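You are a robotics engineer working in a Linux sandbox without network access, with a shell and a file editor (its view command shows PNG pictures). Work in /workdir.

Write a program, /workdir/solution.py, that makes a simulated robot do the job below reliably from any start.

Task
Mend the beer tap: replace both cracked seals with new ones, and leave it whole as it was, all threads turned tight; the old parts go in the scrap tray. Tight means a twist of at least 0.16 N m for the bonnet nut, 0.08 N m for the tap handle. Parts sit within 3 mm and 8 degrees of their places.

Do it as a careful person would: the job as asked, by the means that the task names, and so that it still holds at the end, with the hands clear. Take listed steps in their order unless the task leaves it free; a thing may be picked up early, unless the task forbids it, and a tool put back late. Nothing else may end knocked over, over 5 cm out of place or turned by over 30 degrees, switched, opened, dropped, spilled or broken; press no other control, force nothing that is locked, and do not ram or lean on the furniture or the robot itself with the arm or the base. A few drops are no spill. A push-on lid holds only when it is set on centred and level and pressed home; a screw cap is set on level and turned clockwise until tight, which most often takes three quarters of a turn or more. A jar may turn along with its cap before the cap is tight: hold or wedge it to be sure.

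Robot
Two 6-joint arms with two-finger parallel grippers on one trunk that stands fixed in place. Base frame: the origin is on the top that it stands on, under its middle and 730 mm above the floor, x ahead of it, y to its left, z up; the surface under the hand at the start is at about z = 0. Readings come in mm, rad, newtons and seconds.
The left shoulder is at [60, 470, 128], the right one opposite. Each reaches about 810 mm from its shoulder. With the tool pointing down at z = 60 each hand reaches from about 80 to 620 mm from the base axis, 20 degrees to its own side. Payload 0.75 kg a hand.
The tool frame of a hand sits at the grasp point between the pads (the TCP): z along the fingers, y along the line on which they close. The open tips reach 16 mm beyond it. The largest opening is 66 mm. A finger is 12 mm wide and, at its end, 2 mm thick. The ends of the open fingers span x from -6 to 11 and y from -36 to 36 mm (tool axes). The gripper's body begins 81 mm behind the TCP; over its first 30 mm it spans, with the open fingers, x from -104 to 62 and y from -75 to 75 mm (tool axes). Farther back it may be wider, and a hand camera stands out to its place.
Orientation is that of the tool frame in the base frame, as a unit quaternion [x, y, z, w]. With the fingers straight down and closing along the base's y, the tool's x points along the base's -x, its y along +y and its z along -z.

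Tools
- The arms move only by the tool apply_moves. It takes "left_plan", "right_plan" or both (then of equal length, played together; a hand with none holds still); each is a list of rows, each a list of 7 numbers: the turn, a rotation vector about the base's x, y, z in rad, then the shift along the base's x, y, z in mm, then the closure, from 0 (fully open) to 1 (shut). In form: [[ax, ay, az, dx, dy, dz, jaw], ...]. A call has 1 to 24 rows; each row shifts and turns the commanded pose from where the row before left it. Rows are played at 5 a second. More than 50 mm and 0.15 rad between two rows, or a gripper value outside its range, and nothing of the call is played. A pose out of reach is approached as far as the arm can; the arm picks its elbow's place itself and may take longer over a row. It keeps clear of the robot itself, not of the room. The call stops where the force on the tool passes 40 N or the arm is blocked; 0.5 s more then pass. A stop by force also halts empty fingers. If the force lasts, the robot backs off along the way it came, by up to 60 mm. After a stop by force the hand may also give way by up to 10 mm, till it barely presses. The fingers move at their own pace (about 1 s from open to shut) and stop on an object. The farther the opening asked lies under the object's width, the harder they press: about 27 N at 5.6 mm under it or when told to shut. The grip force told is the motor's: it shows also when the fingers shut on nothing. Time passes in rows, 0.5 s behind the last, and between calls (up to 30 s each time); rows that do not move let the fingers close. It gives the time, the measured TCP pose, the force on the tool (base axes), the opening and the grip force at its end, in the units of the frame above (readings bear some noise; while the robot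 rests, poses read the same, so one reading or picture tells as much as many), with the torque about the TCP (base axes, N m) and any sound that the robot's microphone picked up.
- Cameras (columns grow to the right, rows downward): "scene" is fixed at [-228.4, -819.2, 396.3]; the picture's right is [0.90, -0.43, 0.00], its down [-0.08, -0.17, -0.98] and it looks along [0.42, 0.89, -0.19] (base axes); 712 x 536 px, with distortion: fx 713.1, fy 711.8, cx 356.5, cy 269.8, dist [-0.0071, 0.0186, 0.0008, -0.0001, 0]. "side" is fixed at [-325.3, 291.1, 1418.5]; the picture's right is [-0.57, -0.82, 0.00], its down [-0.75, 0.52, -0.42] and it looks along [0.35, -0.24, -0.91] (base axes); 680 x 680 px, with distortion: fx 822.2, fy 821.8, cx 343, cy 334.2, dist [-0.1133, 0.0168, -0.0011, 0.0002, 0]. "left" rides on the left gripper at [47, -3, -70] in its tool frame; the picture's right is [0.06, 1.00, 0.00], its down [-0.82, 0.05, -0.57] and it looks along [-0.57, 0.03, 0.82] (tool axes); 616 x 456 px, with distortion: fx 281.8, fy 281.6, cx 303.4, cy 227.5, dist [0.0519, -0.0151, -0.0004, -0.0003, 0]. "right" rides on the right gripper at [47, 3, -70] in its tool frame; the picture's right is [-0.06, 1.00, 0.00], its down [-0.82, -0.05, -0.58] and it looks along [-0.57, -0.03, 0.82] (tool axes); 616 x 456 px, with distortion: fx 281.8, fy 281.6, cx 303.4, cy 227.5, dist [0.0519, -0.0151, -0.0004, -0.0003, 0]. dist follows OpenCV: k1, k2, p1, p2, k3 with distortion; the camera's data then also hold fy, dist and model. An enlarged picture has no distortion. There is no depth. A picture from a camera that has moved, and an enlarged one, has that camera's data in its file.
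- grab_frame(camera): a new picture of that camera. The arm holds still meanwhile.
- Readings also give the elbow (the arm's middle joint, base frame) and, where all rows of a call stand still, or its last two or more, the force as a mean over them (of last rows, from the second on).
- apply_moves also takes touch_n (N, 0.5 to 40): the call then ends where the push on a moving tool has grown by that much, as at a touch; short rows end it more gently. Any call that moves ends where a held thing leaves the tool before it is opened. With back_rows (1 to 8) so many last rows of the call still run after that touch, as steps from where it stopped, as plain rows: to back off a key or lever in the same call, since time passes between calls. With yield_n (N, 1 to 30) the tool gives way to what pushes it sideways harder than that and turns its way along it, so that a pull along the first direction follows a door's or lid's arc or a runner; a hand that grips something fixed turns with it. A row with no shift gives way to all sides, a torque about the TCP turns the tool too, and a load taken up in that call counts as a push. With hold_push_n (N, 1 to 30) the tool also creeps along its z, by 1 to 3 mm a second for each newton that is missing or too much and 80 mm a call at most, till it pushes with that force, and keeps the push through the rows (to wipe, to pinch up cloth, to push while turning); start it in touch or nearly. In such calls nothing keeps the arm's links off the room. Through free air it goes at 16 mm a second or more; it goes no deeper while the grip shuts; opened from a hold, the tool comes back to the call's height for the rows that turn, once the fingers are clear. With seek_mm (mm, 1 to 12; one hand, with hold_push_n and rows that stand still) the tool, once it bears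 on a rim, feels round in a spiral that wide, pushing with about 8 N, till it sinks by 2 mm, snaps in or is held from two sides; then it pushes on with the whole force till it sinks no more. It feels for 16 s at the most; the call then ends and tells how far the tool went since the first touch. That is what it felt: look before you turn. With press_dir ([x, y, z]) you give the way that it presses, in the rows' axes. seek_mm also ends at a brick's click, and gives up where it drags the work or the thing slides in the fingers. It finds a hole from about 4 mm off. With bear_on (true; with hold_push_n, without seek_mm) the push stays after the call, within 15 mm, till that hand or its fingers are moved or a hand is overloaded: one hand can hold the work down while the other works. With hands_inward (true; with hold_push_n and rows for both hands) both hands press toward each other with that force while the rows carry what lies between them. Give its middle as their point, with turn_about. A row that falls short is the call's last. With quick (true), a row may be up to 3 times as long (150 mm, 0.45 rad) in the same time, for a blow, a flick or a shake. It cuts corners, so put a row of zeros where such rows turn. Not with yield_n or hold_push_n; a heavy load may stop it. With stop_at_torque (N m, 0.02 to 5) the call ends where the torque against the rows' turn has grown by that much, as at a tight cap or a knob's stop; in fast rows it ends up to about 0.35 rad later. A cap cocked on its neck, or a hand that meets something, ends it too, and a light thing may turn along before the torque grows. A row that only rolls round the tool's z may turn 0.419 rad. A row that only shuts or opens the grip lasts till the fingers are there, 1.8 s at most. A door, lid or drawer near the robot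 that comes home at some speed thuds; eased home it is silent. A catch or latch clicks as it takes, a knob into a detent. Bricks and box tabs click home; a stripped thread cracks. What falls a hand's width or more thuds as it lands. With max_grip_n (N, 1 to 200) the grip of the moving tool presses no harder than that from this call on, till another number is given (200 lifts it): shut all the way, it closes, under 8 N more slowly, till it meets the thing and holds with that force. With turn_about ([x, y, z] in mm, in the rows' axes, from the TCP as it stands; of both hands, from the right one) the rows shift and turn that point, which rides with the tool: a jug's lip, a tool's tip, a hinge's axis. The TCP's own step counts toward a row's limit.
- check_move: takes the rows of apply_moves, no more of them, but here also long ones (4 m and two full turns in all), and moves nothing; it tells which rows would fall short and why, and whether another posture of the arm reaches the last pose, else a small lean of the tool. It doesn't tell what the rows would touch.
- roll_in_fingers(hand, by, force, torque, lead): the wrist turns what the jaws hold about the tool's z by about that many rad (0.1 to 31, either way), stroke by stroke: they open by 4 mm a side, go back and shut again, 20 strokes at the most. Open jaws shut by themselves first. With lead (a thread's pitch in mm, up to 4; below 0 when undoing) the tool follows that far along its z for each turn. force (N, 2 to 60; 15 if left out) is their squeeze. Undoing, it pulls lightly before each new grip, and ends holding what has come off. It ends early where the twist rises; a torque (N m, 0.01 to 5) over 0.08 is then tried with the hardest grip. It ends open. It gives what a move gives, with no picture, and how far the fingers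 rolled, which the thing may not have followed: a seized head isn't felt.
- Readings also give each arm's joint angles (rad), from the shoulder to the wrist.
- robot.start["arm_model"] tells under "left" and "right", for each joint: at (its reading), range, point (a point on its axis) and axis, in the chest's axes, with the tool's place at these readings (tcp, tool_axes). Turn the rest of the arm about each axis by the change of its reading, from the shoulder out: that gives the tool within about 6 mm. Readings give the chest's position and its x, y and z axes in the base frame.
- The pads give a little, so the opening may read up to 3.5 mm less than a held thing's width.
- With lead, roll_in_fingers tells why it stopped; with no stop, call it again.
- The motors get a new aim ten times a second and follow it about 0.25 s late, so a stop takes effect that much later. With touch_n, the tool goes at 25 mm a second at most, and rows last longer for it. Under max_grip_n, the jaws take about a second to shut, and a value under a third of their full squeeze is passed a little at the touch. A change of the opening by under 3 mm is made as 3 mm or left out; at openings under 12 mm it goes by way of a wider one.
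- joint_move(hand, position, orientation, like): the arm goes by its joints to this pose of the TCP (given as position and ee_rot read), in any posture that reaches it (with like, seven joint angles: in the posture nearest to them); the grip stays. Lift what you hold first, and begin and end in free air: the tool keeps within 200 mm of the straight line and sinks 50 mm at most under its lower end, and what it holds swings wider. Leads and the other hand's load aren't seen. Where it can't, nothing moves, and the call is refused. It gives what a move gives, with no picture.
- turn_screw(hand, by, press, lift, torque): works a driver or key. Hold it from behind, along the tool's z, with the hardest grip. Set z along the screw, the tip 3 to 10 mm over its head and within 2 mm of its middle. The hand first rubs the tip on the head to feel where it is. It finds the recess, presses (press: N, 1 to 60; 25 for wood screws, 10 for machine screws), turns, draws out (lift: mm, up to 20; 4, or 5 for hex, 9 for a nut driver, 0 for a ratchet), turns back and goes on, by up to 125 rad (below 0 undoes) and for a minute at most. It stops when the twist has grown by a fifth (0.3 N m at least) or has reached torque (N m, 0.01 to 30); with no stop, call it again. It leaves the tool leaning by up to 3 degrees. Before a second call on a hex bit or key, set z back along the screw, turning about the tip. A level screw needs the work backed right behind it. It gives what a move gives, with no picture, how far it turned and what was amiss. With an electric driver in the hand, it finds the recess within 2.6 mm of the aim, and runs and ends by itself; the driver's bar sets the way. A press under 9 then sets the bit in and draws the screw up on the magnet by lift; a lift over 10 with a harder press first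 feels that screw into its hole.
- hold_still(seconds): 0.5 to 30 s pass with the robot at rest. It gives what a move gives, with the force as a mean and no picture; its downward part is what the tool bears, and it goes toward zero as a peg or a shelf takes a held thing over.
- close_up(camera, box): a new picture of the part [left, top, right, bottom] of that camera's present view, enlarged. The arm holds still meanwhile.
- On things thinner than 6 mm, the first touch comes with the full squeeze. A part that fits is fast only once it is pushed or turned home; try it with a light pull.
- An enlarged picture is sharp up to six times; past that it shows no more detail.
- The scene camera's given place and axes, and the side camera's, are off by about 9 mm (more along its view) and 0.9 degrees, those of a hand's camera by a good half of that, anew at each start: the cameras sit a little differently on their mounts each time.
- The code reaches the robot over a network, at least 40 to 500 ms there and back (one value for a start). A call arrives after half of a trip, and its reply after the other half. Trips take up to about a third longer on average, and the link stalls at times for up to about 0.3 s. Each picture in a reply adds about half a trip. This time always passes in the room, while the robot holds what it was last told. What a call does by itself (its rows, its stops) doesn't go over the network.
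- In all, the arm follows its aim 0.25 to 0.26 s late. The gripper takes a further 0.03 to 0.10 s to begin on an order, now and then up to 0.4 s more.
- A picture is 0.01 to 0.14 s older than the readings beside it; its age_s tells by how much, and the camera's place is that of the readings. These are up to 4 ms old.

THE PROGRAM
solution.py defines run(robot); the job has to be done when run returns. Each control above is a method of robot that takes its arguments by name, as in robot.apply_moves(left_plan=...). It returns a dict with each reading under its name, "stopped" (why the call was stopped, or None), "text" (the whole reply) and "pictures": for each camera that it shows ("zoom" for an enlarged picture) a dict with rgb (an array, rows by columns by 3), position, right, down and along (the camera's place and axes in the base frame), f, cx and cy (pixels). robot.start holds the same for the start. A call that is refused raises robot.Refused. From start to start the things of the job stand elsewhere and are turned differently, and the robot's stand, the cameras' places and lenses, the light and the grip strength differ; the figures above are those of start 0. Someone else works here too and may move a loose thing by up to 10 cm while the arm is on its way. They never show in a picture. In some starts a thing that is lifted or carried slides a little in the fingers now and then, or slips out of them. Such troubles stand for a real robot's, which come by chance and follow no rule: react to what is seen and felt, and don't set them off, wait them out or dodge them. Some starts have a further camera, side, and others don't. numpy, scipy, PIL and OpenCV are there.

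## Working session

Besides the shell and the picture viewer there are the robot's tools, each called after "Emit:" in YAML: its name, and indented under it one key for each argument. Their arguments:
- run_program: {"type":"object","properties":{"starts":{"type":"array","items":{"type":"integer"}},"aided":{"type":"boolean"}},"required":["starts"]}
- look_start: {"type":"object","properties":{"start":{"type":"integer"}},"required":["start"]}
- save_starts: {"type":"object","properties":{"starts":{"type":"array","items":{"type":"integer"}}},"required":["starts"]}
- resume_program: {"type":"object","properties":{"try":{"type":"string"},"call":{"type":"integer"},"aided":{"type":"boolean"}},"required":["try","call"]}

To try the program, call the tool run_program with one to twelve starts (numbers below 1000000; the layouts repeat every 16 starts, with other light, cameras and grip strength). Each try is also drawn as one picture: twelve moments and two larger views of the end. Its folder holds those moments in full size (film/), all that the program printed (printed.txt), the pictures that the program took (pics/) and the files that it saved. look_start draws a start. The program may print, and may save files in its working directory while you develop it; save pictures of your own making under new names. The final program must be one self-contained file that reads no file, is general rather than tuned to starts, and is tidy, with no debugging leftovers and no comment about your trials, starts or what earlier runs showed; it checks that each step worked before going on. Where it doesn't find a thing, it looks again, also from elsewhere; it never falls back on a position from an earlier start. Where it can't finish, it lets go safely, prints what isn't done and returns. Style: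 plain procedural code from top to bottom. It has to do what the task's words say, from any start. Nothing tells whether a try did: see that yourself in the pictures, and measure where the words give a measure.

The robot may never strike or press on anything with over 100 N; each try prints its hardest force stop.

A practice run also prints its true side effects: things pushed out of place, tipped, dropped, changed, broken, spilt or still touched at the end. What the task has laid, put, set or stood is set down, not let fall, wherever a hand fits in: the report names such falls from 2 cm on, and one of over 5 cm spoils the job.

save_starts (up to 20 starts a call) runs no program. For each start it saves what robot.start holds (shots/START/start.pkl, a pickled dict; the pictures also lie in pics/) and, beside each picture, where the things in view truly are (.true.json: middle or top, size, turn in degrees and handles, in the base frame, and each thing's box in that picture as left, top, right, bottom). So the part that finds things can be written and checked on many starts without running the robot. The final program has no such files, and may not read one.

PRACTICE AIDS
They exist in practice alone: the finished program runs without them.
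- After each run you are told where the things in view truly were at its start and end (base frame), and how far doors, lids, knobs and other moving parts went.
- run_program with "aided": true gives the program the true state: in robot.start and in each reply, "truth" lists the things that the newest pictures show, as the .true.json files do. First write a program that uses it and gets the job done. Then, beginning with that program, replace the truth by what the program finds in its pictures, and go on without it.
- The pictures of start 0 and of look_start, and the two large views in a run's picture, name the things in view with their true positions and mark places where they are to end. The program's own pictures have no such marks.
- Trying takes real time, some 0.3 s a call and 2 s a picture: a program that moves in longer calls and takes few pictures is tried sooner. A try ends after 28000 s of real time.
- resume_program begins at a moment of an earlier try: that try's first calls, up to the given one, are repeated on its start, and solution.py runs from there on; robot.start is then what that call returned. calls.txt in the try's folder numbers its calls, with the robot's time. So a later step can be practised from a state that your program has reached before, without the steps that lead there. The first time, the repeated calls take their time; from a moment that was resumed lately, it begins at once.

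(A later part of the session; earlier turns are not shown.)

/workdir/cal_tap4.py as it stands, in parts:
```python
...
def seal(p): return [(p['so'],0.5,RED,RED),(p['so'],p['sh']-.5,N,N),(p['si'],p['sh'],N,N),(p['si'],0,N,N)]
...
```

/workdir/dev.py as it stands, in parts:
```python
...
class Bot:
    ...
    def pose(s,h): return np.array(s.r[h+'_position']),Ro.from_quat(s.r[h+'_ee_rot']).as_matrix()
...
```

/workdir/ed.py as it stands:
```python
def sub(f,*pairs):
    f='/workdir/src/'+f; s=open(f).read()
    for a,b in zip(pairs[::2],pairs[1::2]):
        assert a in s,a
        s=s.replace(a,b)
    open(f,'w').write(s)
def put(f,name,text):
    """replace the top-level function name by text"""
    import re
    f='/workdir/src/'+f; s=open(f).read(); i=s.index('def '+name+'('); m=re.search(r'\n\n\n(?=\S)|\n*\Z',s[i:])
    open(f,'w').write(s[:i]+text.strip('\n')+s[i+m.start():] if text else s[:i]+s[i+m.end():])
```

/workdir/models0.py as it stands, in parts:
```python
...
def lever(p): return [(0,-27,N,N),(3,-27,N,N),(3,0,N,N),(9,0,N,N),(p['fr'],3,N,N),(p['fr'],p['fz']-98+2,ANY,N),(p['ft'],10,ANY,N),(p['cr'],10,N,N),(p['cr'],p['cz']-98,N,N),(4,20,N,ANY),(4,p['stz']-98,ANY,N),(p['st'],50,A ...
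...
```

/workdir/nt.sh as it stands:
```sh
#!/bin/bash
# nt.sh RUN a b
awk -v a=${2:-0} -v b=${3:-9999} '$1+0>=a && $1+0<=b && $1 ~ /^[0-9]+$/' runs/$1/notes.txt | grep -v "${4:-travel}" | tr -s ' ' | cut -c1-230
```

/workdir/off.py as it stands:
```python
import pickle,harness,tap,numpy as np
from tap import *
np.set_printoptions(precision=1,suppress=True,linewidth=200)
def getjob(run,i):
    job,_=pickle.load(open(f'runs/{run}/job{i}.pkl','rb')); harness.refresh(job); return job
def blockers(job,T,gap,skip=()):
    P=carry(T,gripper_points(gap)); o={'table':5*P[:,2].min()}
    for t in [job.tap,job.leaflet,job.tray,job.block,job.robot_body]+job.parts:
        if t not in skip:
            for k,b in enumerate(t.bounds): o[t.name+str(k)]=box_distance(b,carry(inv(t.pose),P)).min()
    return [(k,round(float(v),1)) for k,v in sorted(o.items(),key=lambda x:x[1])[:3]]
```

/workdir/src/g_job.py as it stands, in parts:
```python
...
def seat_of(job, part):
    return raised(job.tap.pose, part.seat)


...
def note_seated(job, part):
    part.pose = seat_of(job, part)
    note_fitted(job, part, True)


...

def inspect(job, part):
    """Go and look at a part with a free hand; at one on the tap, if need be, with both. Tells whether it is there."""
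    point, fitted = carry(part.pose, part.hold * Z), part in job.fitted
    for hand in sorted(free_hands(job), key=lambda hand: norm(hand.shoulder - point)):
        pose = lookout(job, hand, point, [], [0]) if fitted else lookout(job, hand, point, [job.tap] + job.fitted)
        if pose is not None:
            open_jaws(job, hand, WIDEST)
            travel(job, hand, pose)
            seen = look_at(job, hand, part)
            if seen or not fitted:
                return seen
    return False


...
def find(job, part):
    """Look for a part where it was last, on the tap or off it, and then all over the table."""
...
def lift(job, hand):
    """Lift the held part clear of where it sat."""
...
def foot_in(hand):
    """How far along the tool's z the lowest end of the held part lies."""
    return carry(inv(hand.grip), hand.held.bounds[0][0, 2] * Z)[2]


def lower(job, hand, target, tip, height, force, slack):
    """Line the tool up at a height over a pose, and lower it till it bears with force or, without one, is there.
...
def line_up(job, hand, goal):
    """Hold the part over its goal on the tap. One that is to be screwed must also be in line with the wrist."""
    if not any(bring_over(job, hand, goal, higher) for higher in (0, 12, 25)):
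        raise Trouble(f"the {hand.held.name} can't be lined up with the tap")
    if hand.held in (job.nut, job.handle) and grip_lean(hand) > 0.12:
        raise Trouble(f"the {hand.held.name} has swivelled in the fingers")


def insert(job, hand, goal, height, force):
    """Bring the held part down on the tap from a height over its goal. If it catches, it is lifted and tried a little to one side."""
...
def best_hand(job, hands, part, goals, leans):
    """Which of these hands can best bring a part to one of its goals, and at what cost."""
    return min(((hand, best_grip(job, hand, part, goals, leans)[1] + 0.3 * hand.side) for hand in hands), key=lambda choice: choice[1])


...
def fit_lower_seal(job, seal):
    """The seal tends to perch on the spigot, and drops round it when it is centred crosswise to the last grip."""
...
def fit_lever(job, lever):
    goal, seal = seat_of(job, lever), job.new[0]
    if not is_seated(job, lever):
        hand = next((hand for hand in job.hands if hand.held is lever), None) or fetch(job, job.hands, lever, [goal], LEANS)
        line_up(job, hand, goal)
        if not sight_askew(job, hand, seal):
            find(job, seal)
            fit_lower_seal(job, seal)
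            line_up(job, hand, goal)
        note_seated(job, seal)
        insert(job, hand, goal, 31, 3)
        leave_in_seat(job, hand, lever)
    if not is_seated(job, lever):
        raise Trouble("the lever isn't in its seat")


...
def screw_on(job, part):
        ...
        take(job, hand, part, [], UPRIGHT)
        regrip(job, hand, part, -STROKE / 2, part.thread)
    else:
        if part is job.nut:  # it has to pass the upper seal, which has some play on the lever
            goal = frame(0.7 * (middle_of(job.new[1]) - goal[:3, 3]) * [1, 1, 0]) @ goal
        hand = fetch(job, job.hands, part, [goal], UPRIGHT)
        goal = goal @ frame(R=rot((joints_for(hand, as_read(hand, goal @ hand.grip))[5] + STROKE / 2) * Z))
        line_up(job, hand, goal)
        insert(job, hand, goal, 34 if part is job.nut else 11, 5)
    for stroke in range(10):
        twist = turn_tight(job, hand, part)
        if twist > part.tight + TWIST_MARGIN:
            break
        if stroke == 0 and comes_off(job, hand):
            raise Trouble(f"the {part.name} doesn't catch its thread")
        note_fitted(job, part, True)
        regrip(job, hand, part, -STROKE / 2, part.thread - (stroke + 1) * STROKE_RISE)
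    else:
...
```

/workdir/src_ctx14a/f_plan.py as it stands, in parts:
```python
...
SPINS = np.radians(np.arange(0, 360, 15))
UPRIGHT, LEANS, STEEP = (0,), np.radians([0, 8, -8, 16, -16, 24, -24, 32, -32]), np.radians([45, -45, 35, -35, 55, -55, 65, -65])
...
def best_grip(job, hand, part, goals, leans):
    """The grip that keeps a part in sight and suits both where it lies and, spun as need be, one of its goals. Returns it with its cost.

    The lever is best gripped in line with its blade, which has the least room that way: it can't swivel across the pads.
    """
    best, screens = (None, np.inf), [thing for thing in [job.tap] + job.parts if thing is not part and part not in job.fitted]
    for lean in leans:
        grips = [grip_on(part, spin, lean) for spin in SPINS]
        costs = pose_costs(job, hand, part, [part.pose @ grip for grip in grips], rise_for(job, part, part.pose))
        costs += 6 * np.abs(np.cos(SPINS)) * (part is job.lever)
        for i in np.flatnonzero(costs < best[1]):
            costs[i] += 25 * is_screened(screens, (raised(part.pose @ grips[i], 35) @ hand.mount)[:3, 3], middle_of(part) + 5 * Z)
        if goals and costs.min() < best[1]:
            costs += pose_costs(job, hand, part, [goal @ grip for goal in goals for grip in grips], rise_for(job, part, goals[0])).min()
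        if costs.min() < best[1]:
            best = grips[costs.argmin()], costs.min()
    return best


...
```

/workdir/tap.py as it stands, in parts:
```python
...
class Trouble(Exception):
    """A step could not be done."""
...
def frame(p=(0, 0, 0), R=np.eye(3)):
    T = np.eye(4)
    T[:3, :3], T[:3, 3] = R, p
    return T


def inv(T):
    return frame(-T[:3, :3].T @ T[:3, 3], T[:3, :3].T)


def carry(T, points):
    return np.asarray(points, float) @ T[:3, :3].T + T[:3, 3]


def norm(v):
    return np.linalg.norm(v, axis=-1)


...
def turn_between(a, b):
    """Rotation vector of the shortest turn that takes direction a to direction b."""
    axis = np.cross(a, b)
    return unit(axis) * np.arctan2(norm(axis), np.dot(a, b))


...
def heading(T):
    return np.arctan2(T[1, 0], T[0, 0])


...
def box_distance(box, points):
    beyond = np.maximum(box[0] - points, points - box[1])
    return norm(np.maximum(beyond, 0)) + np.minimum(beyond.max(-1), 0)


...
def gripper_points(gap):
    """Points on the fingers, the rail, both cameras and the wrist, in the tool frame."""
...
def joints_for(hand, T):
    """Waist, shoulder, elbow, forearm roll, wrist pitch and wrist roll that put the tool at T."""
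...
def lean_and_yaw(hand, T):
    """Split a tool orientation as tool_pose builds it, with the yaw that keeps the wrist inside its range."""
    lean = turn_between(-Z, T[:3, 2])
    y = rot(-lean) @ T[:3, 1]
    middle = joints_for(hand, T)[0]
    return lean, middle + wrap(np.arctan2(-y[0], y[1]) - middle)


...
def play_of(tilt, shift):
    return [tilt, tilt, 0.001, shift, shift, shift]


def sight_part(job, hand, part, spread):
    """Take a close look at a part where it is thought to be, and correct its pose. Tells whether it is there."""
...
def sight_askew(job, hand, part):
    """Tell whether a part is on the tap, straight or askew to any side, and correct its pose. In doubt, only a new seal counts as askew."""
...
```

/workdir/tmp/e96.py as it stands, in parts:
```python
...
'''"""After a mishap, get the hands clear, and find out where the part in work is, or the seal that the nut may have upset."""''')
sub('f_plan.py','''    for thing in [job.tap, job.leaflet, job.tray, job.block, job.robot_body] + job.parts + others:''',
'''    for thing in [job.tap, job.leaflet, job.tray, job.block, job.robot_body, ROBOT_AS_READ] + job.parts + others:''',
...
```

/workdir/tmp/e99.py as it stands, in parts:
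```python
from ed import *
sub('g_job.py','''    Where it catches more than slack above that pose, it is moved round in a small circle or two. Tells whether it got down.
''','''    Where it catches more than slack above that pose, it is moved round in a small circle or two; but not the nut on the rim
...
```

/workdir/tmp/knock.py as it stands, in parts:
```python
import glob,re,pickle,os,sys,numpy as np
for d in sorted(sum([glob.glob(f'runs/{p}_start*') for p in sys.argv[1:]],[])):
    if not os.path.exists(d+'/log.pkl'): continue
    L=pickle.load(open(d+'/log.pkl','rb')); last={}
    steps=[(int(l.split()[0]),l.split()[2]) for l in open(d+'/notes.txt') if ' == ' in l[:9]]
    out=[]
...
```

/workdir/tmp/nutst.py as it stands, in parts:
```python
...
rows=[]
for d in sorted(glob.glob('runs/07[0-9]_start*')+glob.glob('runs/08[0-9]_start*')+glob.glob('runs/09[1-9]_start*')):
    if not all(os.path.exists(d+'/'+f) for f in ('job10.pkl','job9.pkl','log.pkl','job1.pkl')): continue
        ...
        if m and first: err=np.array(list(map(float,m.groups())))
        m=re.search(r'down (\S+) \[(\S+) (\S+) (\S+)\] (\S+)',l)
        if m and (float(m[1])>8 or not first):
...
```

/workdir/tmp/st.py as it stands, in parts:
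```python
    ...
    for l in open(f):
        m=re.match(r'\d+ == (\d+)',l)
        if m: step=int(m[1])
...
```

View /workdir/tmp/m.png

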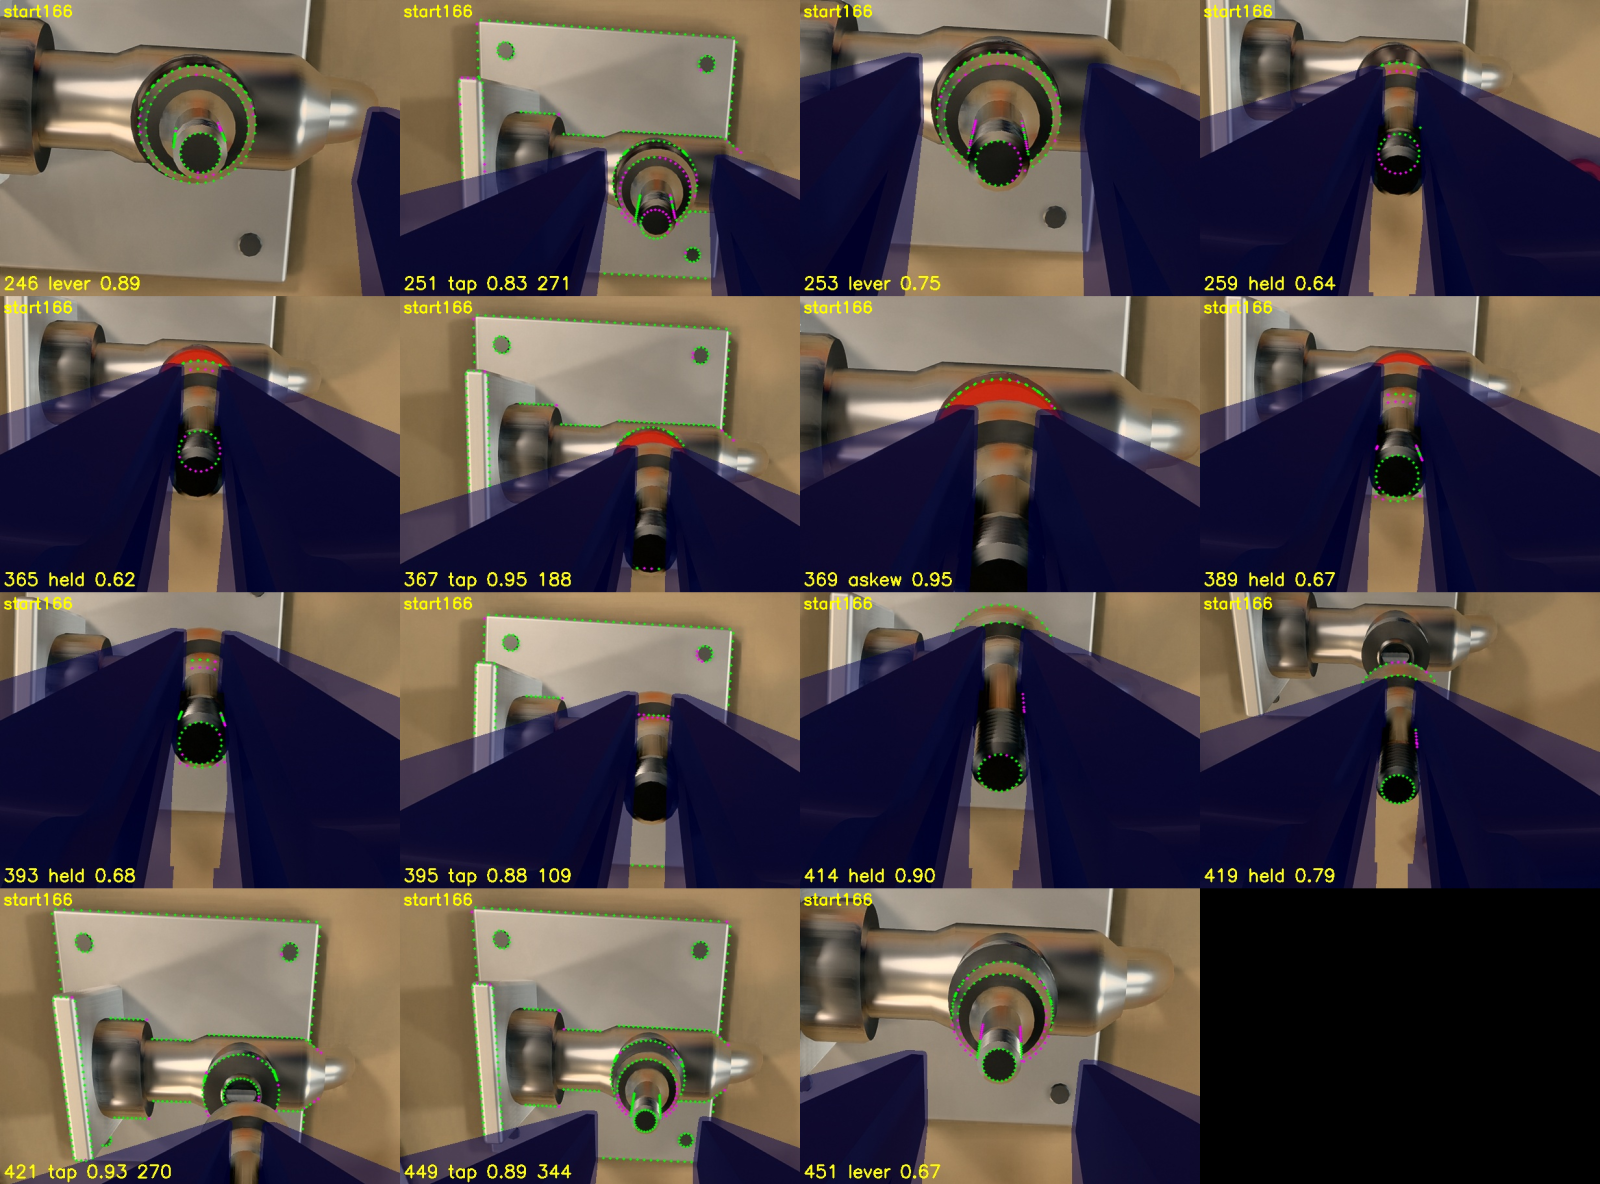

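```bash
cd /workdir && cat > tmp/lv.py <<'E'
import glob,re,pickle,os,sys
from off import *
out=[]
for d in sorted(sum([glob.glob(f'runs/{p}_start*') for p in '075 077 078 083 087 089 091'.split()],[])):
    if not os.path.exists(d+'/notes.txt'): continue
    step=None;H=[];catch=[];grip=None;desc=0
    for l in open(d+'/notes.txt'):
        m=re.match(r'\d+ == (\d+)',l)
        if m: step=int(m[1])
        if step==5 and ' grip ' in l: grip=l.split('grip')[1].strip()
        if step in(5,8) and 'in hand' in l: H.append((l.split()[3],round(float(l.split('[')[-1].split()[1]))))
        m=re.search(r'down (\S+) \[(\S+) (\S+) (\S+)\] (\S+)',l)
        if m and step==8:
            h,a,load=float(m[1]),float(m[4]),float(m[5])
            desc+=h==31
            if a>4.5 and load>=3: catch.append(round(a))
    if H: out.append((H[0][1],int(d.split('start')[1])%16,d[5:].replace('_start',':'),grip.split()[-1],' '.join('%s/%d'%h for h in H[:4]),desc,catch[:5]))
from collections import Counter
print(Counter((o[0]+4)//8*8 for o in out))
for o in sorted(out):
    if o[0]<-4 or o[5]>1 or o[6]: print(*o)
E
./py tmp/lv.py
cat > tmp/lf.py <<'E'
import glob,re,pickle,os,sys,json
from off import *
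for d in sorted(sum([glob.glob(f'runs/{p}_start*') for p in '089 091'.split()],[])):
    job=getjob(d[5:],1); L=pickle.load(open(d+'/log.pkl','rb'))
    tr=[t for n,k,r in L[:60] for t in r.get('truth') or []]
    lf=next(t for t in tr if t['name']=='leaflet'); t0=np.array(next(t for t in tr if t['name']=='bonnet nut')['centre'])*[1,1,0]
    c=np.array(lf['centre'])-t0+job.tap.pose[:3,3]
    print(d[-3:],carry(inv(job.leaflet.pose),c),round(np.degrees(heading(job.leaflet.pose))-90-lf['yaw'],1),lf.get('size'),job.tap.pose[:3,3]-t0)
E
./py tmp/lf.py
```

```text
Counter({0: 53, -8: 17, 8: 7, -24: 2, -16: 2, 16: 1})
-24 6 075:70 89.9] 0.75/-24 0.90/-22 0.89/-22 1 []
-24 6 091:166 89.9] 0.64/-24 0.62/-25 0.67/-30 0.68/-30 3 [20, 20, 20, 14, 14]
-15 6 078:86 90.0] 0.77/-15 0.66/-25 0.62/-11 0.72/-12 1 []
-15 6 089:150 90.0] 0.94/-15 0.91/-15 1 []
-9 9 077:89 90.9] 0.85/-9 0.92/-9 1 []
-9 14 077:78 89.7] 0.94/-9 0.97/-9 1 []
-8 2 075:66 90.3] 0.92/-8 0.93/-8 1 [21]
-8 2 077:82 90.4] 0.84/-8 0.86/-8 1 []
-8 2 087:130 90.1] 0.96/-8 0.93/-8 1 []
-8 4 075:68 92.5] 0.85/-8 0.94/-8 1 []
-8 4 078:84 91.5] 0.93/-8 0.93/-8 1 []
-8 4 083:116 91.5] 0.93/-8 0.95/-8 1 []
-8 4 089:148 91.0] 0.79/-8 0.88/-8 1 []
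-8 4 091:164 91.6] 0.91/-8 0.97/-8 1 []
-8 14 087:142 89.6] 0.91/-8 0.87/-8 1 []
-7 2 091:162 90.5] 0.94/-7 0.93/-7 1 []
-7 9 075:73 90.4] 0.92/-7 0.94/-7 1 []
-7 9 083:121 90.6] 0.89/-7 0.89/-7 0.86/-8 0.90/-8 2 [21, 21, 21]
-7 9 087:137 90.1] 0.92/-7 0.91/-7 1 []
-7 9 089:153 90.7] 0.89/-7 0.89/-7 1 []
-7 14 091:158 89.6] 0.91/-7 0.90/-7 0.84/-6 0.81/-6 2 [20, 20, 20]
-2 1 087:145 -91.8] 0.97/-2 0.97/-2 0.93/-1 0.98/0 3 [19, 19, 19, 20, 20]
-1 1 078:97 -92.0] 0.94/-1 0.95/-1 1 [19]
-1 8 089:152 -87.7] 0.93/-1 0.92/-1 0.87/1 0.93/1 3 [19, 20, 20, 20, 20]
-1 11 083:123 -89.6] 0.91/-1 0.93/-1 0.88/1 0.92/1 2 [19, 19, 19]
0 3 087:131 88.5] 0.97/0 0.97/0 0.96/0 0.97/0 2 [20, 20, 20]
0 3 089:163 88.6] 0.97/0 0.94/0 1 [20]
0 5 075:69 89.7] 0.93/0 0.93/0 1 [19, 19]
0 5 083:85 90.0] 0.90/0 0.92/0 0.92/0 0.92/1 2 [20, 20, 20]
0 5 091:165 89.6] 0.88/0 0.95/0 1 [19]
0 7 089:151 -90.1] 0.92/0 0.92/0 1 [18]
0 11 077:75 89.5] 0.90/0 0.94/0 0.89/-1 0.91/-1 4 [20, 20, 20, 19, 19]
0 11 078:91 -89.5] 0.96/0 0.98/0 0.94/1 0.96/1 2 [19, 19, 19]
1 1 077:81 -91.8] 0.93/1 0.92/1 1 [21]
1 5 089:149 89.3] 0.90/1 0.88/1 1 [20]
1 11 091:203 90.0] 0.94/1 0.93/1 0.94/-1 0.92/-1 4 [19, 19, 19, 19, 19]
1 15 075:63 88.5] 0.91/1 0.91/1 1 [7]
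2 15 083:127 88.4] 0.90/2 0.94/2 0.92/2 0.93/2 2 [20, 19, 19]
7 0 091:160 -91.2] 0.88/7 0.86/7 1 [19, 19]
8 0 078:96 -90.9] 0.87/8 0.91/8 0.94/8 0.94/8 3 [20, 20, 20, 20, 20]
8 0 083:112 -91.0] 0.96/8 0.94/8 0.95/9 0.95/10 2 [19, 19, 19]
148 [ -0.1  -4.1 164.5] 1.0 [420.0, 193.0, 265.0] [ 5.4 -0.6  0. ]
149 [ -2.9   2.4 162.5] -0.5 [420.0, 193.0, 265.0] [1.4 5.2 0. ]
150 [ -1.2   0.8 163.7] -0.5 [420.0, 193.0, 265.0] [ 0.1 -0.9  0. ]
151 [ -0.4  -0.4 164.3] 0.0 [420.0, 193.0, 265.0] [ 5.5 -3.3  0. ]
152 [  3.4  -9.3 167.1] 1.0 [420.0, 193.0, 265.0] [-1.3 -3.3  0. ]
153 [ -0.5  -4.  164.3] 0.0 [420.0, 193.0, 265.0] [-2.2  3.6  0. ]
154 [ -0.2  -7.4 164.4] 0.0 [420.0, 193.0, 265.0] [1.7 0.6 0. ]
155 [ -0.9   1.3 164. ] 0.0 [420.0, 193.0, 265.0] [-7.1  3.8  0. ]
156 [  0.5  -4.4 164.9] 1.0 [420.0, 193.0, 265.0] [-2.   0.9  0. ]
157 [  0.3  -0.6 164.8] -1.0 [420.0, 193.0, 265.0] [-1.8 -1.9  0. ]
163 [  0.3   6.2 164.8] -1.5 [420.0, 193.0, 265.0] [3.4 9.7 0. ]
179 [ -1.6   6.9 163.4] -1.5 [420.0, 193.0, 265.0] [ 3.6 10.4  0. ]
158 [  1.5   1.1 165.7] -0.5 [420.0, 193.0, 265.0] [2.3 0.6 0. ]
159 [ -2.4   5.  162.8] -0.5 [420.0, 193.0, 265.0] [-2.  -2.2  0. ]
160 [ -1.3   5.5 163.6] -1.0 [420.0, 193.0, 265.0] [1.4 3.  0. ]
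161 [ -0.8   8.9 164. ] -1.0 [420.0, 193.0, 265.0] [-0.   3.4  0. ]
162 [ -1.5  -1.4 163.5] 1.0 [420.0, 193.0, 265.0] [1.  1.7 0. ]
164 [ -2.7  -5.6 162.6] 1.0 [420.0, 193.0, 265.0] [ 7.2 -2.2  0. ]
165 [ -1.8   2.  163.3] -0.5 [420.0, 193.0, 265.0] [2.7 4.6 0. ]
166 [  0.1  -1.9 164.7] -0.5 [420.0, 193.0, 265.0] [-0.1 -0.7  0. ]
200 [  3.9  -9.4 167.4] 2.5 [420.0, 193.0, 265.0] [-0.3 -3.3  0. ]
203 [  0.4  -2.6 164.9] 0.0 [420.0, 193.0, 265.0] [-10.5   2.4   0. ]
207 [ -2.1   3.8 163. ] -0.5 [420.0, 193.0, 265.0] [-1.5 -0.9  0. ]
209 [ -0.7   7.7 164.1] -1.0 [420.0, 193.0, 265.0] [0.1 4.7 0. ]
```

```bash
cd /workdir && sed -i "s/glob.glob('runs\/07\[0-9\]_start\*')+glob.glob('runs\/08\[0-9\]_start\*')+//" tmp/nutst.py && ./py tmp/nutst.py | tr -s ' ' | sed 's/\[ /[/g'; sed -n 60,149p src/e_see.py
```

```text
091:158 up [1. 1.] est [0. 0.6] lo [0. 0.] est [0. 0.] err [0.5 -0.2] pos [-0.4 0.4] [12, 12, 12] sw0
091:159 up [1. -1.] est [0.4 -0.8] lo [0. 0.] est [0. 0.] err [-0.6 0.4] pos [0.6 0. ] [] sw0
091:160 up [1. 1.] est [-0.5 -0.1] lo [1. 0.] est [0. 0.] err [0.3 -0.2] pos [0.2 0.2] [] sw0
091:161 up [0. 1.] est [-0.1 0.6] lo [0. 0.] est [0. 0.] err [-0.2 0.5] pos [0. -0.1] [] sw0
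091:162 up [0. 1.] est [0.3 0.7] lo [-1. -1.] est [0. 0.] err [-1.9 0. ] pos [0.1 1. ] [10, 9, 7] sw0
091:164 up [0. 1.] est [-0.2 1.1] lo [0. 0.] est [0. 0.] err [0. -1.1] pos [-0.3 -0.2] [] sw15
091:165 up [1. 1.] est [0.9 1.5] lo [0. 0.] est [0. 0.] err [-0.4 0.5] pos [-0.7 0.3] [] sw0
091:166 up [0. 3.] est [-0.1 2.6] lo [42. -107.] est [0. 0.] err [-0.2 -0.3] pos [-0.4 -0.3] [34, 28, 28, 28, 28, 28] sw7
091:200 up [0. 1.] est [0.2 0.1] lo [1. 0.] est [0. 0.] err [0.1 -0.6] pos [0.1 -0. ] [] sw0
091:203 up [0. 0.] est [0.7 0.3] lo [0. -1.] est [0. 0.] err [0.8 0.1] pos [-1. 0.1] [] sw0
091:207 up [1. 0.] est [1.3 -0.5] lo [0. -1.] est [0. 0.] err [-0.5 0.4] pos [0.5 0.3] [] sw0
091:209 up [-1. -1.] est [-0.7 -0.4] lo [-1. -1.] est [0. 0.] err [-0.3 0.3] pos [0.3 0.1] [] sw0
    note("   camera", share, (inv(tool) @ T)[:3, 3])  # DEV
    if share < 0.85:
        return False
    hand.mount = inv(T) @ view.pose
    return True


def is_placed(thing):
    return thing.pose is not NOWHERE


def outline_points(thing):
    return carry(thing.pose, np.vstack([corners(box) for box in thing.bounds]))


def shaded(view, things):
    """The same view with these things hidden."""
    view = SimpleNamespace(**{**vars(view), "hidden": view.hidden.copy()})
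    for thing in filter(is_placed, things):
        for box in thing.bounds:
            cover(view, carry(thing.pose, corners(box)), 1.5)
    return view


def assembly(pose, parts):
    """The tap as one thing with these parts in their seats."""
    tap = make_tap(pose)
    return make("tap", pose, tap.lathes + [(part.lathes[0][0], frame(part.seat * Z)) for part in parts], tap.blocks, tap.lines)


def fit_thing(view, thing, others, spread, pivot, slide, squash=1.0):
    """Fit a thing, squashed along its y, to a view from where it is thought to be. Returns its pose, and the share and number of edges found."""
    view.call = thing, [Thing(**vars(o)) for o in others], spread, pivot, slide, squash  # DEV
    moved, shape = Thing(**vars(thing)), np.where(np.arange(10) == 1, squash, 1)
    edges = seen_edges(view, moved, others) * shape
    if len(edges) < 15:
        return thing.pose, 0.0, 0
    fits = []
    for start in slide_edges(view, thing.pose, edges, slide)[:1 if slide < 5 else 3]:
        moved.pose = fit_edges(view, start, edges, thing.pose, spread, pivot, (20, 12, 8, 5)[slide < 10:])[0]
        fits.append(fit_edges(view, moved.pose, seen_edges(view, moved, others) * shape, thing.pose, spread, pivot, (5, 3, 2, 1.5)))
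        if fits[-1][1] > 0.75:
            break
    else:
        fits.append(fit_edges(view, thing.pose, edges, thing.pose, spread, pivot, (5, 3, 2, 1.5)))
    best = max(fits, key=lambda fit: fit[1]); fit_edges(view, best[0], seen_edges(view, Thing(**{**vars(thing), "pose": best[0]}), others) * shape, best[0], play_of(1e-4, 1e-3), pivot, (1.5,))  # DEV
    return max(fits, key=lambda fit: fit[1])


def correct_by_tap(job, view, loose=1.0):
    """Learn from the tap in a view where that camera, and so its hand, truly is. Tells whether the tap was seen."""
    tcp = (inv(job.tap.pose) @ view.pose @ inv(view.hand.mount))[:3, 3]
    others = [part for part in job.parts if part not in job.fitted]
    best, best_share = job.tap.pose, 0
    debug, n = [], 0  # DEV
    for farther, width in ((0, loose), (5, loose), (-5, loose), (10, loose), (0, 3 * loose)):
        tap = assembly(frame(farther * view.pose[:3, 2]) @ job.tap.pose, job.fitted)
        T, share, count = fit_thing(view, tap, others, width * np.array([0.015] * 3 + [3] * 3), tcp, 8 * width)
        if not farther and width == loose: call = view.call  # DEV
        if share > best_share + 0.03 and count >= 60:
            best, best_share = T, share
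            debug, n = view.debug, count  # DEV
        if best_share > 0.8:
            break
    view.call = call; view.debug = debug; T = best  # DEV
    keep(view, "tap %.2f %d" % (best_share, n), assembly(job.tap.pose, job.fitted), T, [p.name for p in job.fitted])  # DEV
    note("   tap", view.hand.name, round(best_share, 2), n, farther, carry(job.tap.pose @ inv(T), carry(job.tap.pose, tcp)) - carry(job.tap.pose, tcp), np.degrees(rotvec(job.tap.pose[:3, :3] @ T[:3, :3].T)))  # DEV
    if best_share < 0.7:
        return False
    adopt(view, job.tap.pose @ inv(best) @ view.pose)
    return True


def sight_tap(job, hand):
    """Correct a hand's pose by the tap, if its camera has enough of the tap before it."""
    tap = assembly(job.tap.pose, job.fitted)
    blind = SimpleNamespace(pose=true_pose(hand) @ hand.mount, f=hand.f, centre=hand.centre, hidden=np.zeros(hand.size[::-1], np.uint8))
    cover_fingers(blind, hand)
    points = carry(tap.pose, seen_edges(blind, tap)[:, :3])
    points = points[in_view(blind, pixels(blind, points))]
    return len(points) >= 100 and correct_by_tap(job, take_view(job, hand, points))


def fit_part(job, view, part, start, spread, squash=1.0):
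    """Fit a part that lies within about spread of the pose start. Returns its pose and the share of its edges that were found."""
    others = [job.tap] + [other for other in job.parts if other is not part]
    T, share, count = fit_thing(view, Thing(**{**vars(part), "pose": start}), others, spread, part.hold * Z, 2.5 * max(spread), squash)
    return T, share * (count >= 20)
```

```bash
cd /workdir && cat > tmp/e100.py <<'E'
from ed import *
put('g_job.py','insert','''def insert(job, hand, goal, height, force, seal=None):
    """Bring the held part down on the tap from a height over its goal. If it catches, it is lifted and tried a little to one side.

    The seal that it goes through or over may come up with it, and is looked at each time.
    """
    for aside in ((0, 0), (0.7, 0), (-0.7, 0), (0, 1), (0, -1), (1.4, 0), (-1.4, 0)):
        if lower(job, hand, frame(job.tap.pose[:3, :2] @ aside) @ goal @ hand.grip, foot_in(hand), height, force, 4.5):
            return
        lift(job, hand)
        line_up(job, hand, goal)
        if seal and not stays_on(job, hand, seal):
            raise Trouble(f"the {seal.name} isn't on the tap any more")
    raise Trouble(f"the {hand.held.name} doesn't go down into its place")
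''')
sub('g_job.py','''def inspect(job, part):''','''def stays_on(job, hand, seal):
    """Tell whether a fitted seal is still on the tap, by as much of it as shows past the held part."""
    seen = sight_askew(job, hand, seal) if seal.askew is not None else sight_part(job, hand, seal, play_of(0.02, 1))
    note_seated(job, seal)
    return seen


def inspect(job, part):''',
'''        if not sight_askew(job, hand, seal):
            find(job, seal)
            fit_lower_seal(job, seal)
            line_up(job, hand, goal)
        note_seated(job, seal)
        insert(job, hand, goal, 31, 3)
''','''        if not stays_on(job, hand, seal):
            find(job, seal)
            fit_lower_seal(job, seal)
            line_up(job, hand, goal)
        insert(job, hand, goal, 31, 3, seal)
''',
'''        insert(job, hand, goal, 34 if part is job.nut else 11, 5)
''','''        insert(job, hand, goal, *((34, 5, job.new[1]) if part is job.nut else (11, 5)))
''')
sub('f_plan.py','''    The lever is best gripped in line with its blade, which has the least room that way: it can't swivel across the pads.
''','''    The lever is best gripped in line with its blade, which has the least room that way: it can't swivel across the pads.
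    Nor should it point at the camera, as the fingers then hide most of it.
''','''        costs += 6 * np.abs(np.cos(SPINS)) * (part is job.lever)
''','''        costs += (6 * np.abs(np.cos(SPINS)) + 20 * max(lean - 0.14, 0)) * (part is job.lever)
''')
E
./py tmp/e100.py; ./go.sh | tail -1; python undef.py; ./nt.sh 091_start164 484 560 'travel\|down\|settled\|ERR' | cut -c1-120 | head -30
cat > tmp/t1.py <<'E'
from off import *
import glob
for run in ('091_start166','089_start150','075_start70','091_start162','091_start164','091_start158'):
    job=getjob(run,5); g,c=best_grip(job,job.hands[0],job.lever,[],LEANS)
    T=job.lever.pose@g; print(run,round(c,1),np.degrees(np.r_[lean_and_yaw(job.hands[0],T)]),np.degrees(turn_between(-Z,inv(g)[:3,2])),joints_for(job.hands[0],T))
# leaflet margins
for run in sorted(glob.glob('runs/089_start*')+glob.glob('runs/091_start*')):
    job=getjob(run[5:],9); seal=job.new[1]; o=[]
    if norm(seal.pose[:2,3]-job.leaflet.pose[:2,3])>260: continue
    for m in (0,5,8):
        job.leaflet.bounds=[np.array([(-m,-212-1.5*m,0),(120,212+1.5*m,330+m)],float)]
        h,c=best_hand(job,job.hands,seal,[seat_of(job,seal)],LEANS); g,_=best_grip(job,h,seal,[seat_of(job,seal)],LEANS)
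        o.append('%s %.1f %s'%(h.name,c,np.degrees(np.r_[lean_and_yaw(h,seal.pose@g)]).round() if g is not None else ''))
    print(run[5:],int(run.split('start')[1])%16,o)
E
./py tmp/t1.py
```

```text
unused top set()
484 tap left 0.89 323 0 [-0.4 -0.4 -0.4] [0.0 -0.1 0.1]
486 part upper new seal 0.63 [-0.2 1.2 -1.1] [0.8 -0.3 0.0]
486 TRUTH [(w seal,175,-49,113,-76,0),( lever,175,-49,109,-92,0),(w seal,175,-50,93,-15,0),(et nut,100,-147,20,-131,0),(
486 == 10 screw the bonnet nut tight
486 ready? right 3.89
486 TAKE right bonnet nut
487 grip 4.19 [0.0 -0.0 0.0 0.0]
491 loose bonnet nut 0.00 [110.5 -148.4 -0.0] 0 0
491 TROUBLE the bonnet nut isn't where it was
493 FIND bonnet nut
497 loose bonnet nut 0.00 [110.5 -148.4 0.0] 0 0
523 tap left 0.98 92 0 [-1.6 -1.4 0.1] [0.1 0.8 -0.6]
523 robot [7.8 -7.7 0.0] 1.00 61
523 tap left 0.92 380 0 [-3.6 -1.8 1.1] [0.3 -0.1 -0.2]
523 tap left 0.92 288 0 [-1.0 0.0 1.5] [-0.1 0.1 0.2]
523 tap left 0 0 0 [0.0 -0.0 0.0] [0.0 0.0 0.0]
523 tap right 0.93 188 0 [-1.0 -2.1 -3.2] [-1.5 1.0 1.3]
523 tap right 0.94 363 0 [3.8 0.1 -0.6] [1.4 -0.9 1.0]
523 tap right 0.95 287 0 [2.0 2.1 0.1] [0.8 -1.2 0.2]
523 tap right 0 0 0 [0.0 0.0 0.0] [0.0 0.0 0.0]
523 spot [435.8 228.9 8.0]
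528 loose bonnet nut 0.00 [435.8 228.9 -0.0] 0 0
528 spot [43.5 -79.1 8.0]
533 tap right 0.64 167 0 [-4.9 -3.7 2.9] [-1.2 1.0 -3.0]
535 loose bonnet nut 0.98 [51.0 -79.4 -3.8] 2 9
535 ready? left inf
535 TAKE right bonnet nut
536 grip 11.22 [23.2 6.2 -0.0 -75.0]
539 loose bonnet nut 0.97 [44.6 -77.4 -4.3] 2 9
539 grip 13.71 [13.9 8.0 -0.0 -60.0]
091_start166 5.4 [-24.    0.1   0.  -90.1] [ 0. 24. -0.] [-1.1  0.7  1.  -0.2  1.1  0.5]
089_start150 5.4 [-24.   0.   0. -90.] [ 0. 24. -0.] [-1.1  0.7  1.  -0.2  1.1  0.5]
075_start70 5.4 [-24.    0.    0.  -90.1] [ 0. 24. -0.] [-1.1  0.7  1.  -0.2  1.1  0.5]
091_start162 3.8 [-8.  -0.1  0.  90.5] [ 0. -8.  0.] [-1.3  0.7  0.9 -0.   1.4 -2.9]
091_start164 4.0 [-8.  -0.2  0.  91.6] [ 0. -8.  0.] [-1.3  0.7  0.9 -0.   1.4 -2.9]
091_start158 4.0 [-8.   0.1  0.  89.6] [ 0. -8.  0.] [-1.3  0.7  0.9 -0.   1.4 -2.9]
089_start149 5 ['left 6.4 [ 0.  0. -0. -0.]', 'left 6.4 [ 0.  0. -0. -0.]', 'left 6.4 [ 0.  0. -0. -0.]']
089_start153 9 ['left 9.2 [-2.  8.  0. 15.]', 'left 9.3 [-4.  7.  0. 30.]', 'left 9.3 [-4.  7.  0. 30.]']
089_start154 10 ['left 11.6 [-23.   1.   0.  44.]', 'left 11.6 [-23.   1.   0.  44.]', 'left 11.6 [-23.   1.   0.  44.]']
089_start155 11 ['left 5.9 [-0.  0.  0. 15.]', 'left 5.9 [-0.  0.  0. 15.]', 'left 5.9 [-0.  0.  0. 15.]']
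089_start157 13 ['left 11.1 [-24.   0.   0.  75.]', 'left 11.1 [-24.   0.   0.  75.]', 'left 11.1 [-24.   0.   0.  75.]']
091_start159 15 ['left inf ', 'left inf ', 'left inf ']
091_start160 0 ['right 12.8 [20.  8. -0. 58.]', 'right 12.8 [20.  8. -0. 58.]', 'right 12.8 [20.  8. -0. 58.]']
091_start161 1 ['left 18.1 [-0. 24.  0.  0.]', 'left 18.1 [-0. 24.  0.  0.]', 'left 18.1 [-0. 24.  0.  0.]']
091_start165 5 ['left 6.4 [-0.  0.  0.  0.]', 'left 6.4 [-0.  0.  0.  0.]', 'left 6.4 [-0.  0.  0.  0.]']
091_start200 8 ['left 13.5 [  -7.  -10.    0. -113.]', 'left 13.5 [  -7.  -10.    0. -113.]', 'left 13.5 [  -7.  -10.    0. -113.]']
091_start203 11 ['left 6.2 [-0.  0.  0. 30.]', 'left 6.2 [-0.  0.  0. 30.]', 'left 6.2 [-0.  0.  0. 30.]']
091_start207 15 ['left 6.2 [-0.  0.  0. 45.]', 'left 6.2 [-0.  0.  0. 45.]', 'left 6.2 [-0.  0.  0. 45.]']
091_start209 1 ['right 17.6 [-0. 24.  0.  0.]', 'right 17.6 [-0. 24.  0.  0.]', 'right 17.6 [-0. 24.  0.  0.]']
```

```bash
cd /workdir && cat > tmp/t1.py <<'E'
from off import *
import glob
for run in sorted(glob.glob('runs/089_start*')+glob.glob('runs/091_start*')+glob.glob('runs/087_start*')+glob.glob('runs/083_start*')):
    if int(run.split('start')[1])%16 not in (0,1,8,9): continue
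    job=getjob(run[5:],9); seal=job.new[1]; o=[]
    for m in (0,14,20,25):
        job.leaflet.bounds=[np.array([(-m,-212-m,0),(120,212+m,330+m)],float)]
        h,c=best_hand(job,job.hands,seal,[seat_of(job,seal)],LEANS); g,_=best_grip(job,h,seal,[seat_of(job,seal)],LEANS)
        o.append('%s %.1f %s'%(h.name[0],c,np.degrees(np.r_[lean_and_yaw(h,seal.pose@g)]).round()[[0,1,3]] if g is not None else ''))
        if m==0 and g is not None: o.append(round(box_distance(job.leaflet.bounds[0],carry(inv(job.leaflet.pose)@seal.pose@g,gripper_points(41))).min()))
    print(run[5:],int(run.split('start')[1])%16,*o)
E
./py tmp/t1.py | tr -s ' '; ./nt.sh 091_start209 405 435 'zzz' | cut -c1-130; grep -n "leaflet" src/*.py | cut -c1-170
```

```text
083_start112 0 r 13.0 [19. 9. 58.] 57 r 13.0 [19. 9. 58.] r 13.0 [19. 9. 58.] r 13.0 [19. 9. 58.]
083_start113 1 r 17.7 [ 0. 24. -0.] 15 r 17.9 [ 12. 21. -30.] r 19.1 [ 6. 23. 165.] r 19.1 [ 6. 23. 165.]
083_start121 9 l 9.1 [-2. 8. 15.] 12 l 9.2 [-4. 7. 30.] l 9.5 [-0. -8. -0.] l 9.9 [ -2. -8. -195.]
087_start128 0 r 11.8 [19. 7. 62.] 58 r 11.8 [19. 7. 62.] r 11.8 [19. 7. 62.] r 11.8 [19. 7. 62.]
087_start129 1 l 15.4 [ 4. 15. -15.] 31 l 15.4 [ 4. 15. -15.] l 15.4 [ 4. 15. -15.] l 15.4 [ 4. 15. -15.]
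087_start136 8 l 13.8 [ -7. -10. -112.] 142 l 13.8 [ -7. -10. -112.] l 13.8 [ -7. -10. -112.] l 13.8 [ -7. -10. -112.]
087_start137 9 l 9.0 [-2. 8. 15.] 15 l 9.1 [-4. 7. 30.] l 9.4 [-0. -8. -0.] l 9.8 [ -2. -8. -195.]
087_start145 1 r 17.8 [-0. 24. 0.] 16 r 18.6 [ 12. 21. -30.] r 19.0 [ 12. 21. -30.] r 19.1 [ 6. 23. 165.]
089_start152 8 l 11.0 [ -5. -2. -100.] 363 l 11.0 [ -5. -2. -100.] l 11.0 [ -5. -2. -100.] l 11.0 [ -5. -2. -100.]
089_start153 9 l 9.2 [-2. 8. 15.] 12 l 9.3 [-4. 7. 30.] l 9.6 [ 0. -8. 0.] l 10.0 [ 2. -8. -165.]
091_start160 0 r 12.8 [20. 8. 58.] 57 r 12.8 [20. 8. 58.] r 12.8 [20. 8. 58.] r 12.8 [20. 8. 58.]
091_start161 1 l 18.1 [-0. 24. 0.] 16 r 19.1 [ 6. 23. 165.] r 19.1 [ 6. 23. 165.] r 19.1 [ 6. 23. 165.]
091_start200 8 l 13.5 [ -7. -10. -113.] 141 l 13.5 [ -7. -10. -113.] l 13.5 [ -7. -10. -113.] l 13.5 [ -7. -10. -113.]
091_start209 1 r 17.6 [-0. 24. 0.] 13 r 17.7 [ 12. 21. -30.] r 19.1 [ 6. 23. 165.] r 19.1 [ 6. 23. 165.]
407 tap right 0.76 105 0 [-0.2 1.4 4.1] [-0.2 -0.1 0.1]
409 loose upper new seal 0.85 [202.8 -17.5 12.0] 1 8
412 settled 0 [-1.1 -0.4 -3.4] lag [-1.7 0.9 -2.5] [0.6 -0.3 0.2] elbow 1.12 [-0.6 0.2 -0.1]
414 part upper new seal 0.58 [0.6 0.3 0.1] [0.2 0.1 -0.0]
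419 settled 4 [-0.4 0.6 -0.4] lag [0.3 0.6 -5.1] [0.4 -0.1 0.2] elbow 1.12 [0.1 0.0 0.0]
424 pinch 21.40 20.20 4.17 -0.63
429 pinch 21.90 21.40 2.63 -0.63
429 gap 21.40
432 in hand 0.81 5 [0.4 -0.1 20.6] [-0.2 -22.6 0.0]
432 travel right [133.4 4.6 183.5] via [198.5 198.5] merit 0.00
435 ERR upper new seal [-1.2 -1.5 -1.7] tool [0.4 -1.5 2.0]
435 settled 1 [0.1 -0.7 1.6] lag [-2.6 -0.6 7.4] [1.5 -0.3 0.3] elbow 0.85 [0.8 -0.1 -0.1]
src/b_things.py:138:def make_leaflet():
src/b_things.py:140:    return make("leaflet", NOWHERE, blocks=[[(0, -212, 0), (120, 212, 330)]])
src/e_see.py:374:    known = [job.leaflet] + [other for other in job.parts if other is not part and (part.looks != RED or other.looks == RED)]
src/e_see.py:407:    """Place the leaflet, the tray and the block, and note where the table is bare."""
src/e_see.py:412:        job.leaflet.pose = edge @ frame(R=rot(0.63 * Y))
src/e_see.py:413:    tray = find_tray([shaded(view, [job.leaflet]) for view in views])
src/e_see.py:416:    clear = [shaded(view, [job.leaflet, job.tray, job.robot_body]) for view in clear]
src/f_plan.py:15:    for thing in [job.tap, job.leaflet, job.tray, job.block, job.robot_body, ROBOT_AS_READ] + job.parts + others:
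src/f_plan.py:135:    for thing in [job.tap, job.leaflet, job.tray, job.block] + [other for other in job.parts if other is not part]:
src/f_plan.py:137:        room = np.minimum(room, distance - 12 * (thing in job.parts or thing is job.leaflet))
src/g_job.py:626:                          tap=make_tap(NOWHERE), leaflet=make_leaflet(), tray=make_tray(), block=make_block(),
```

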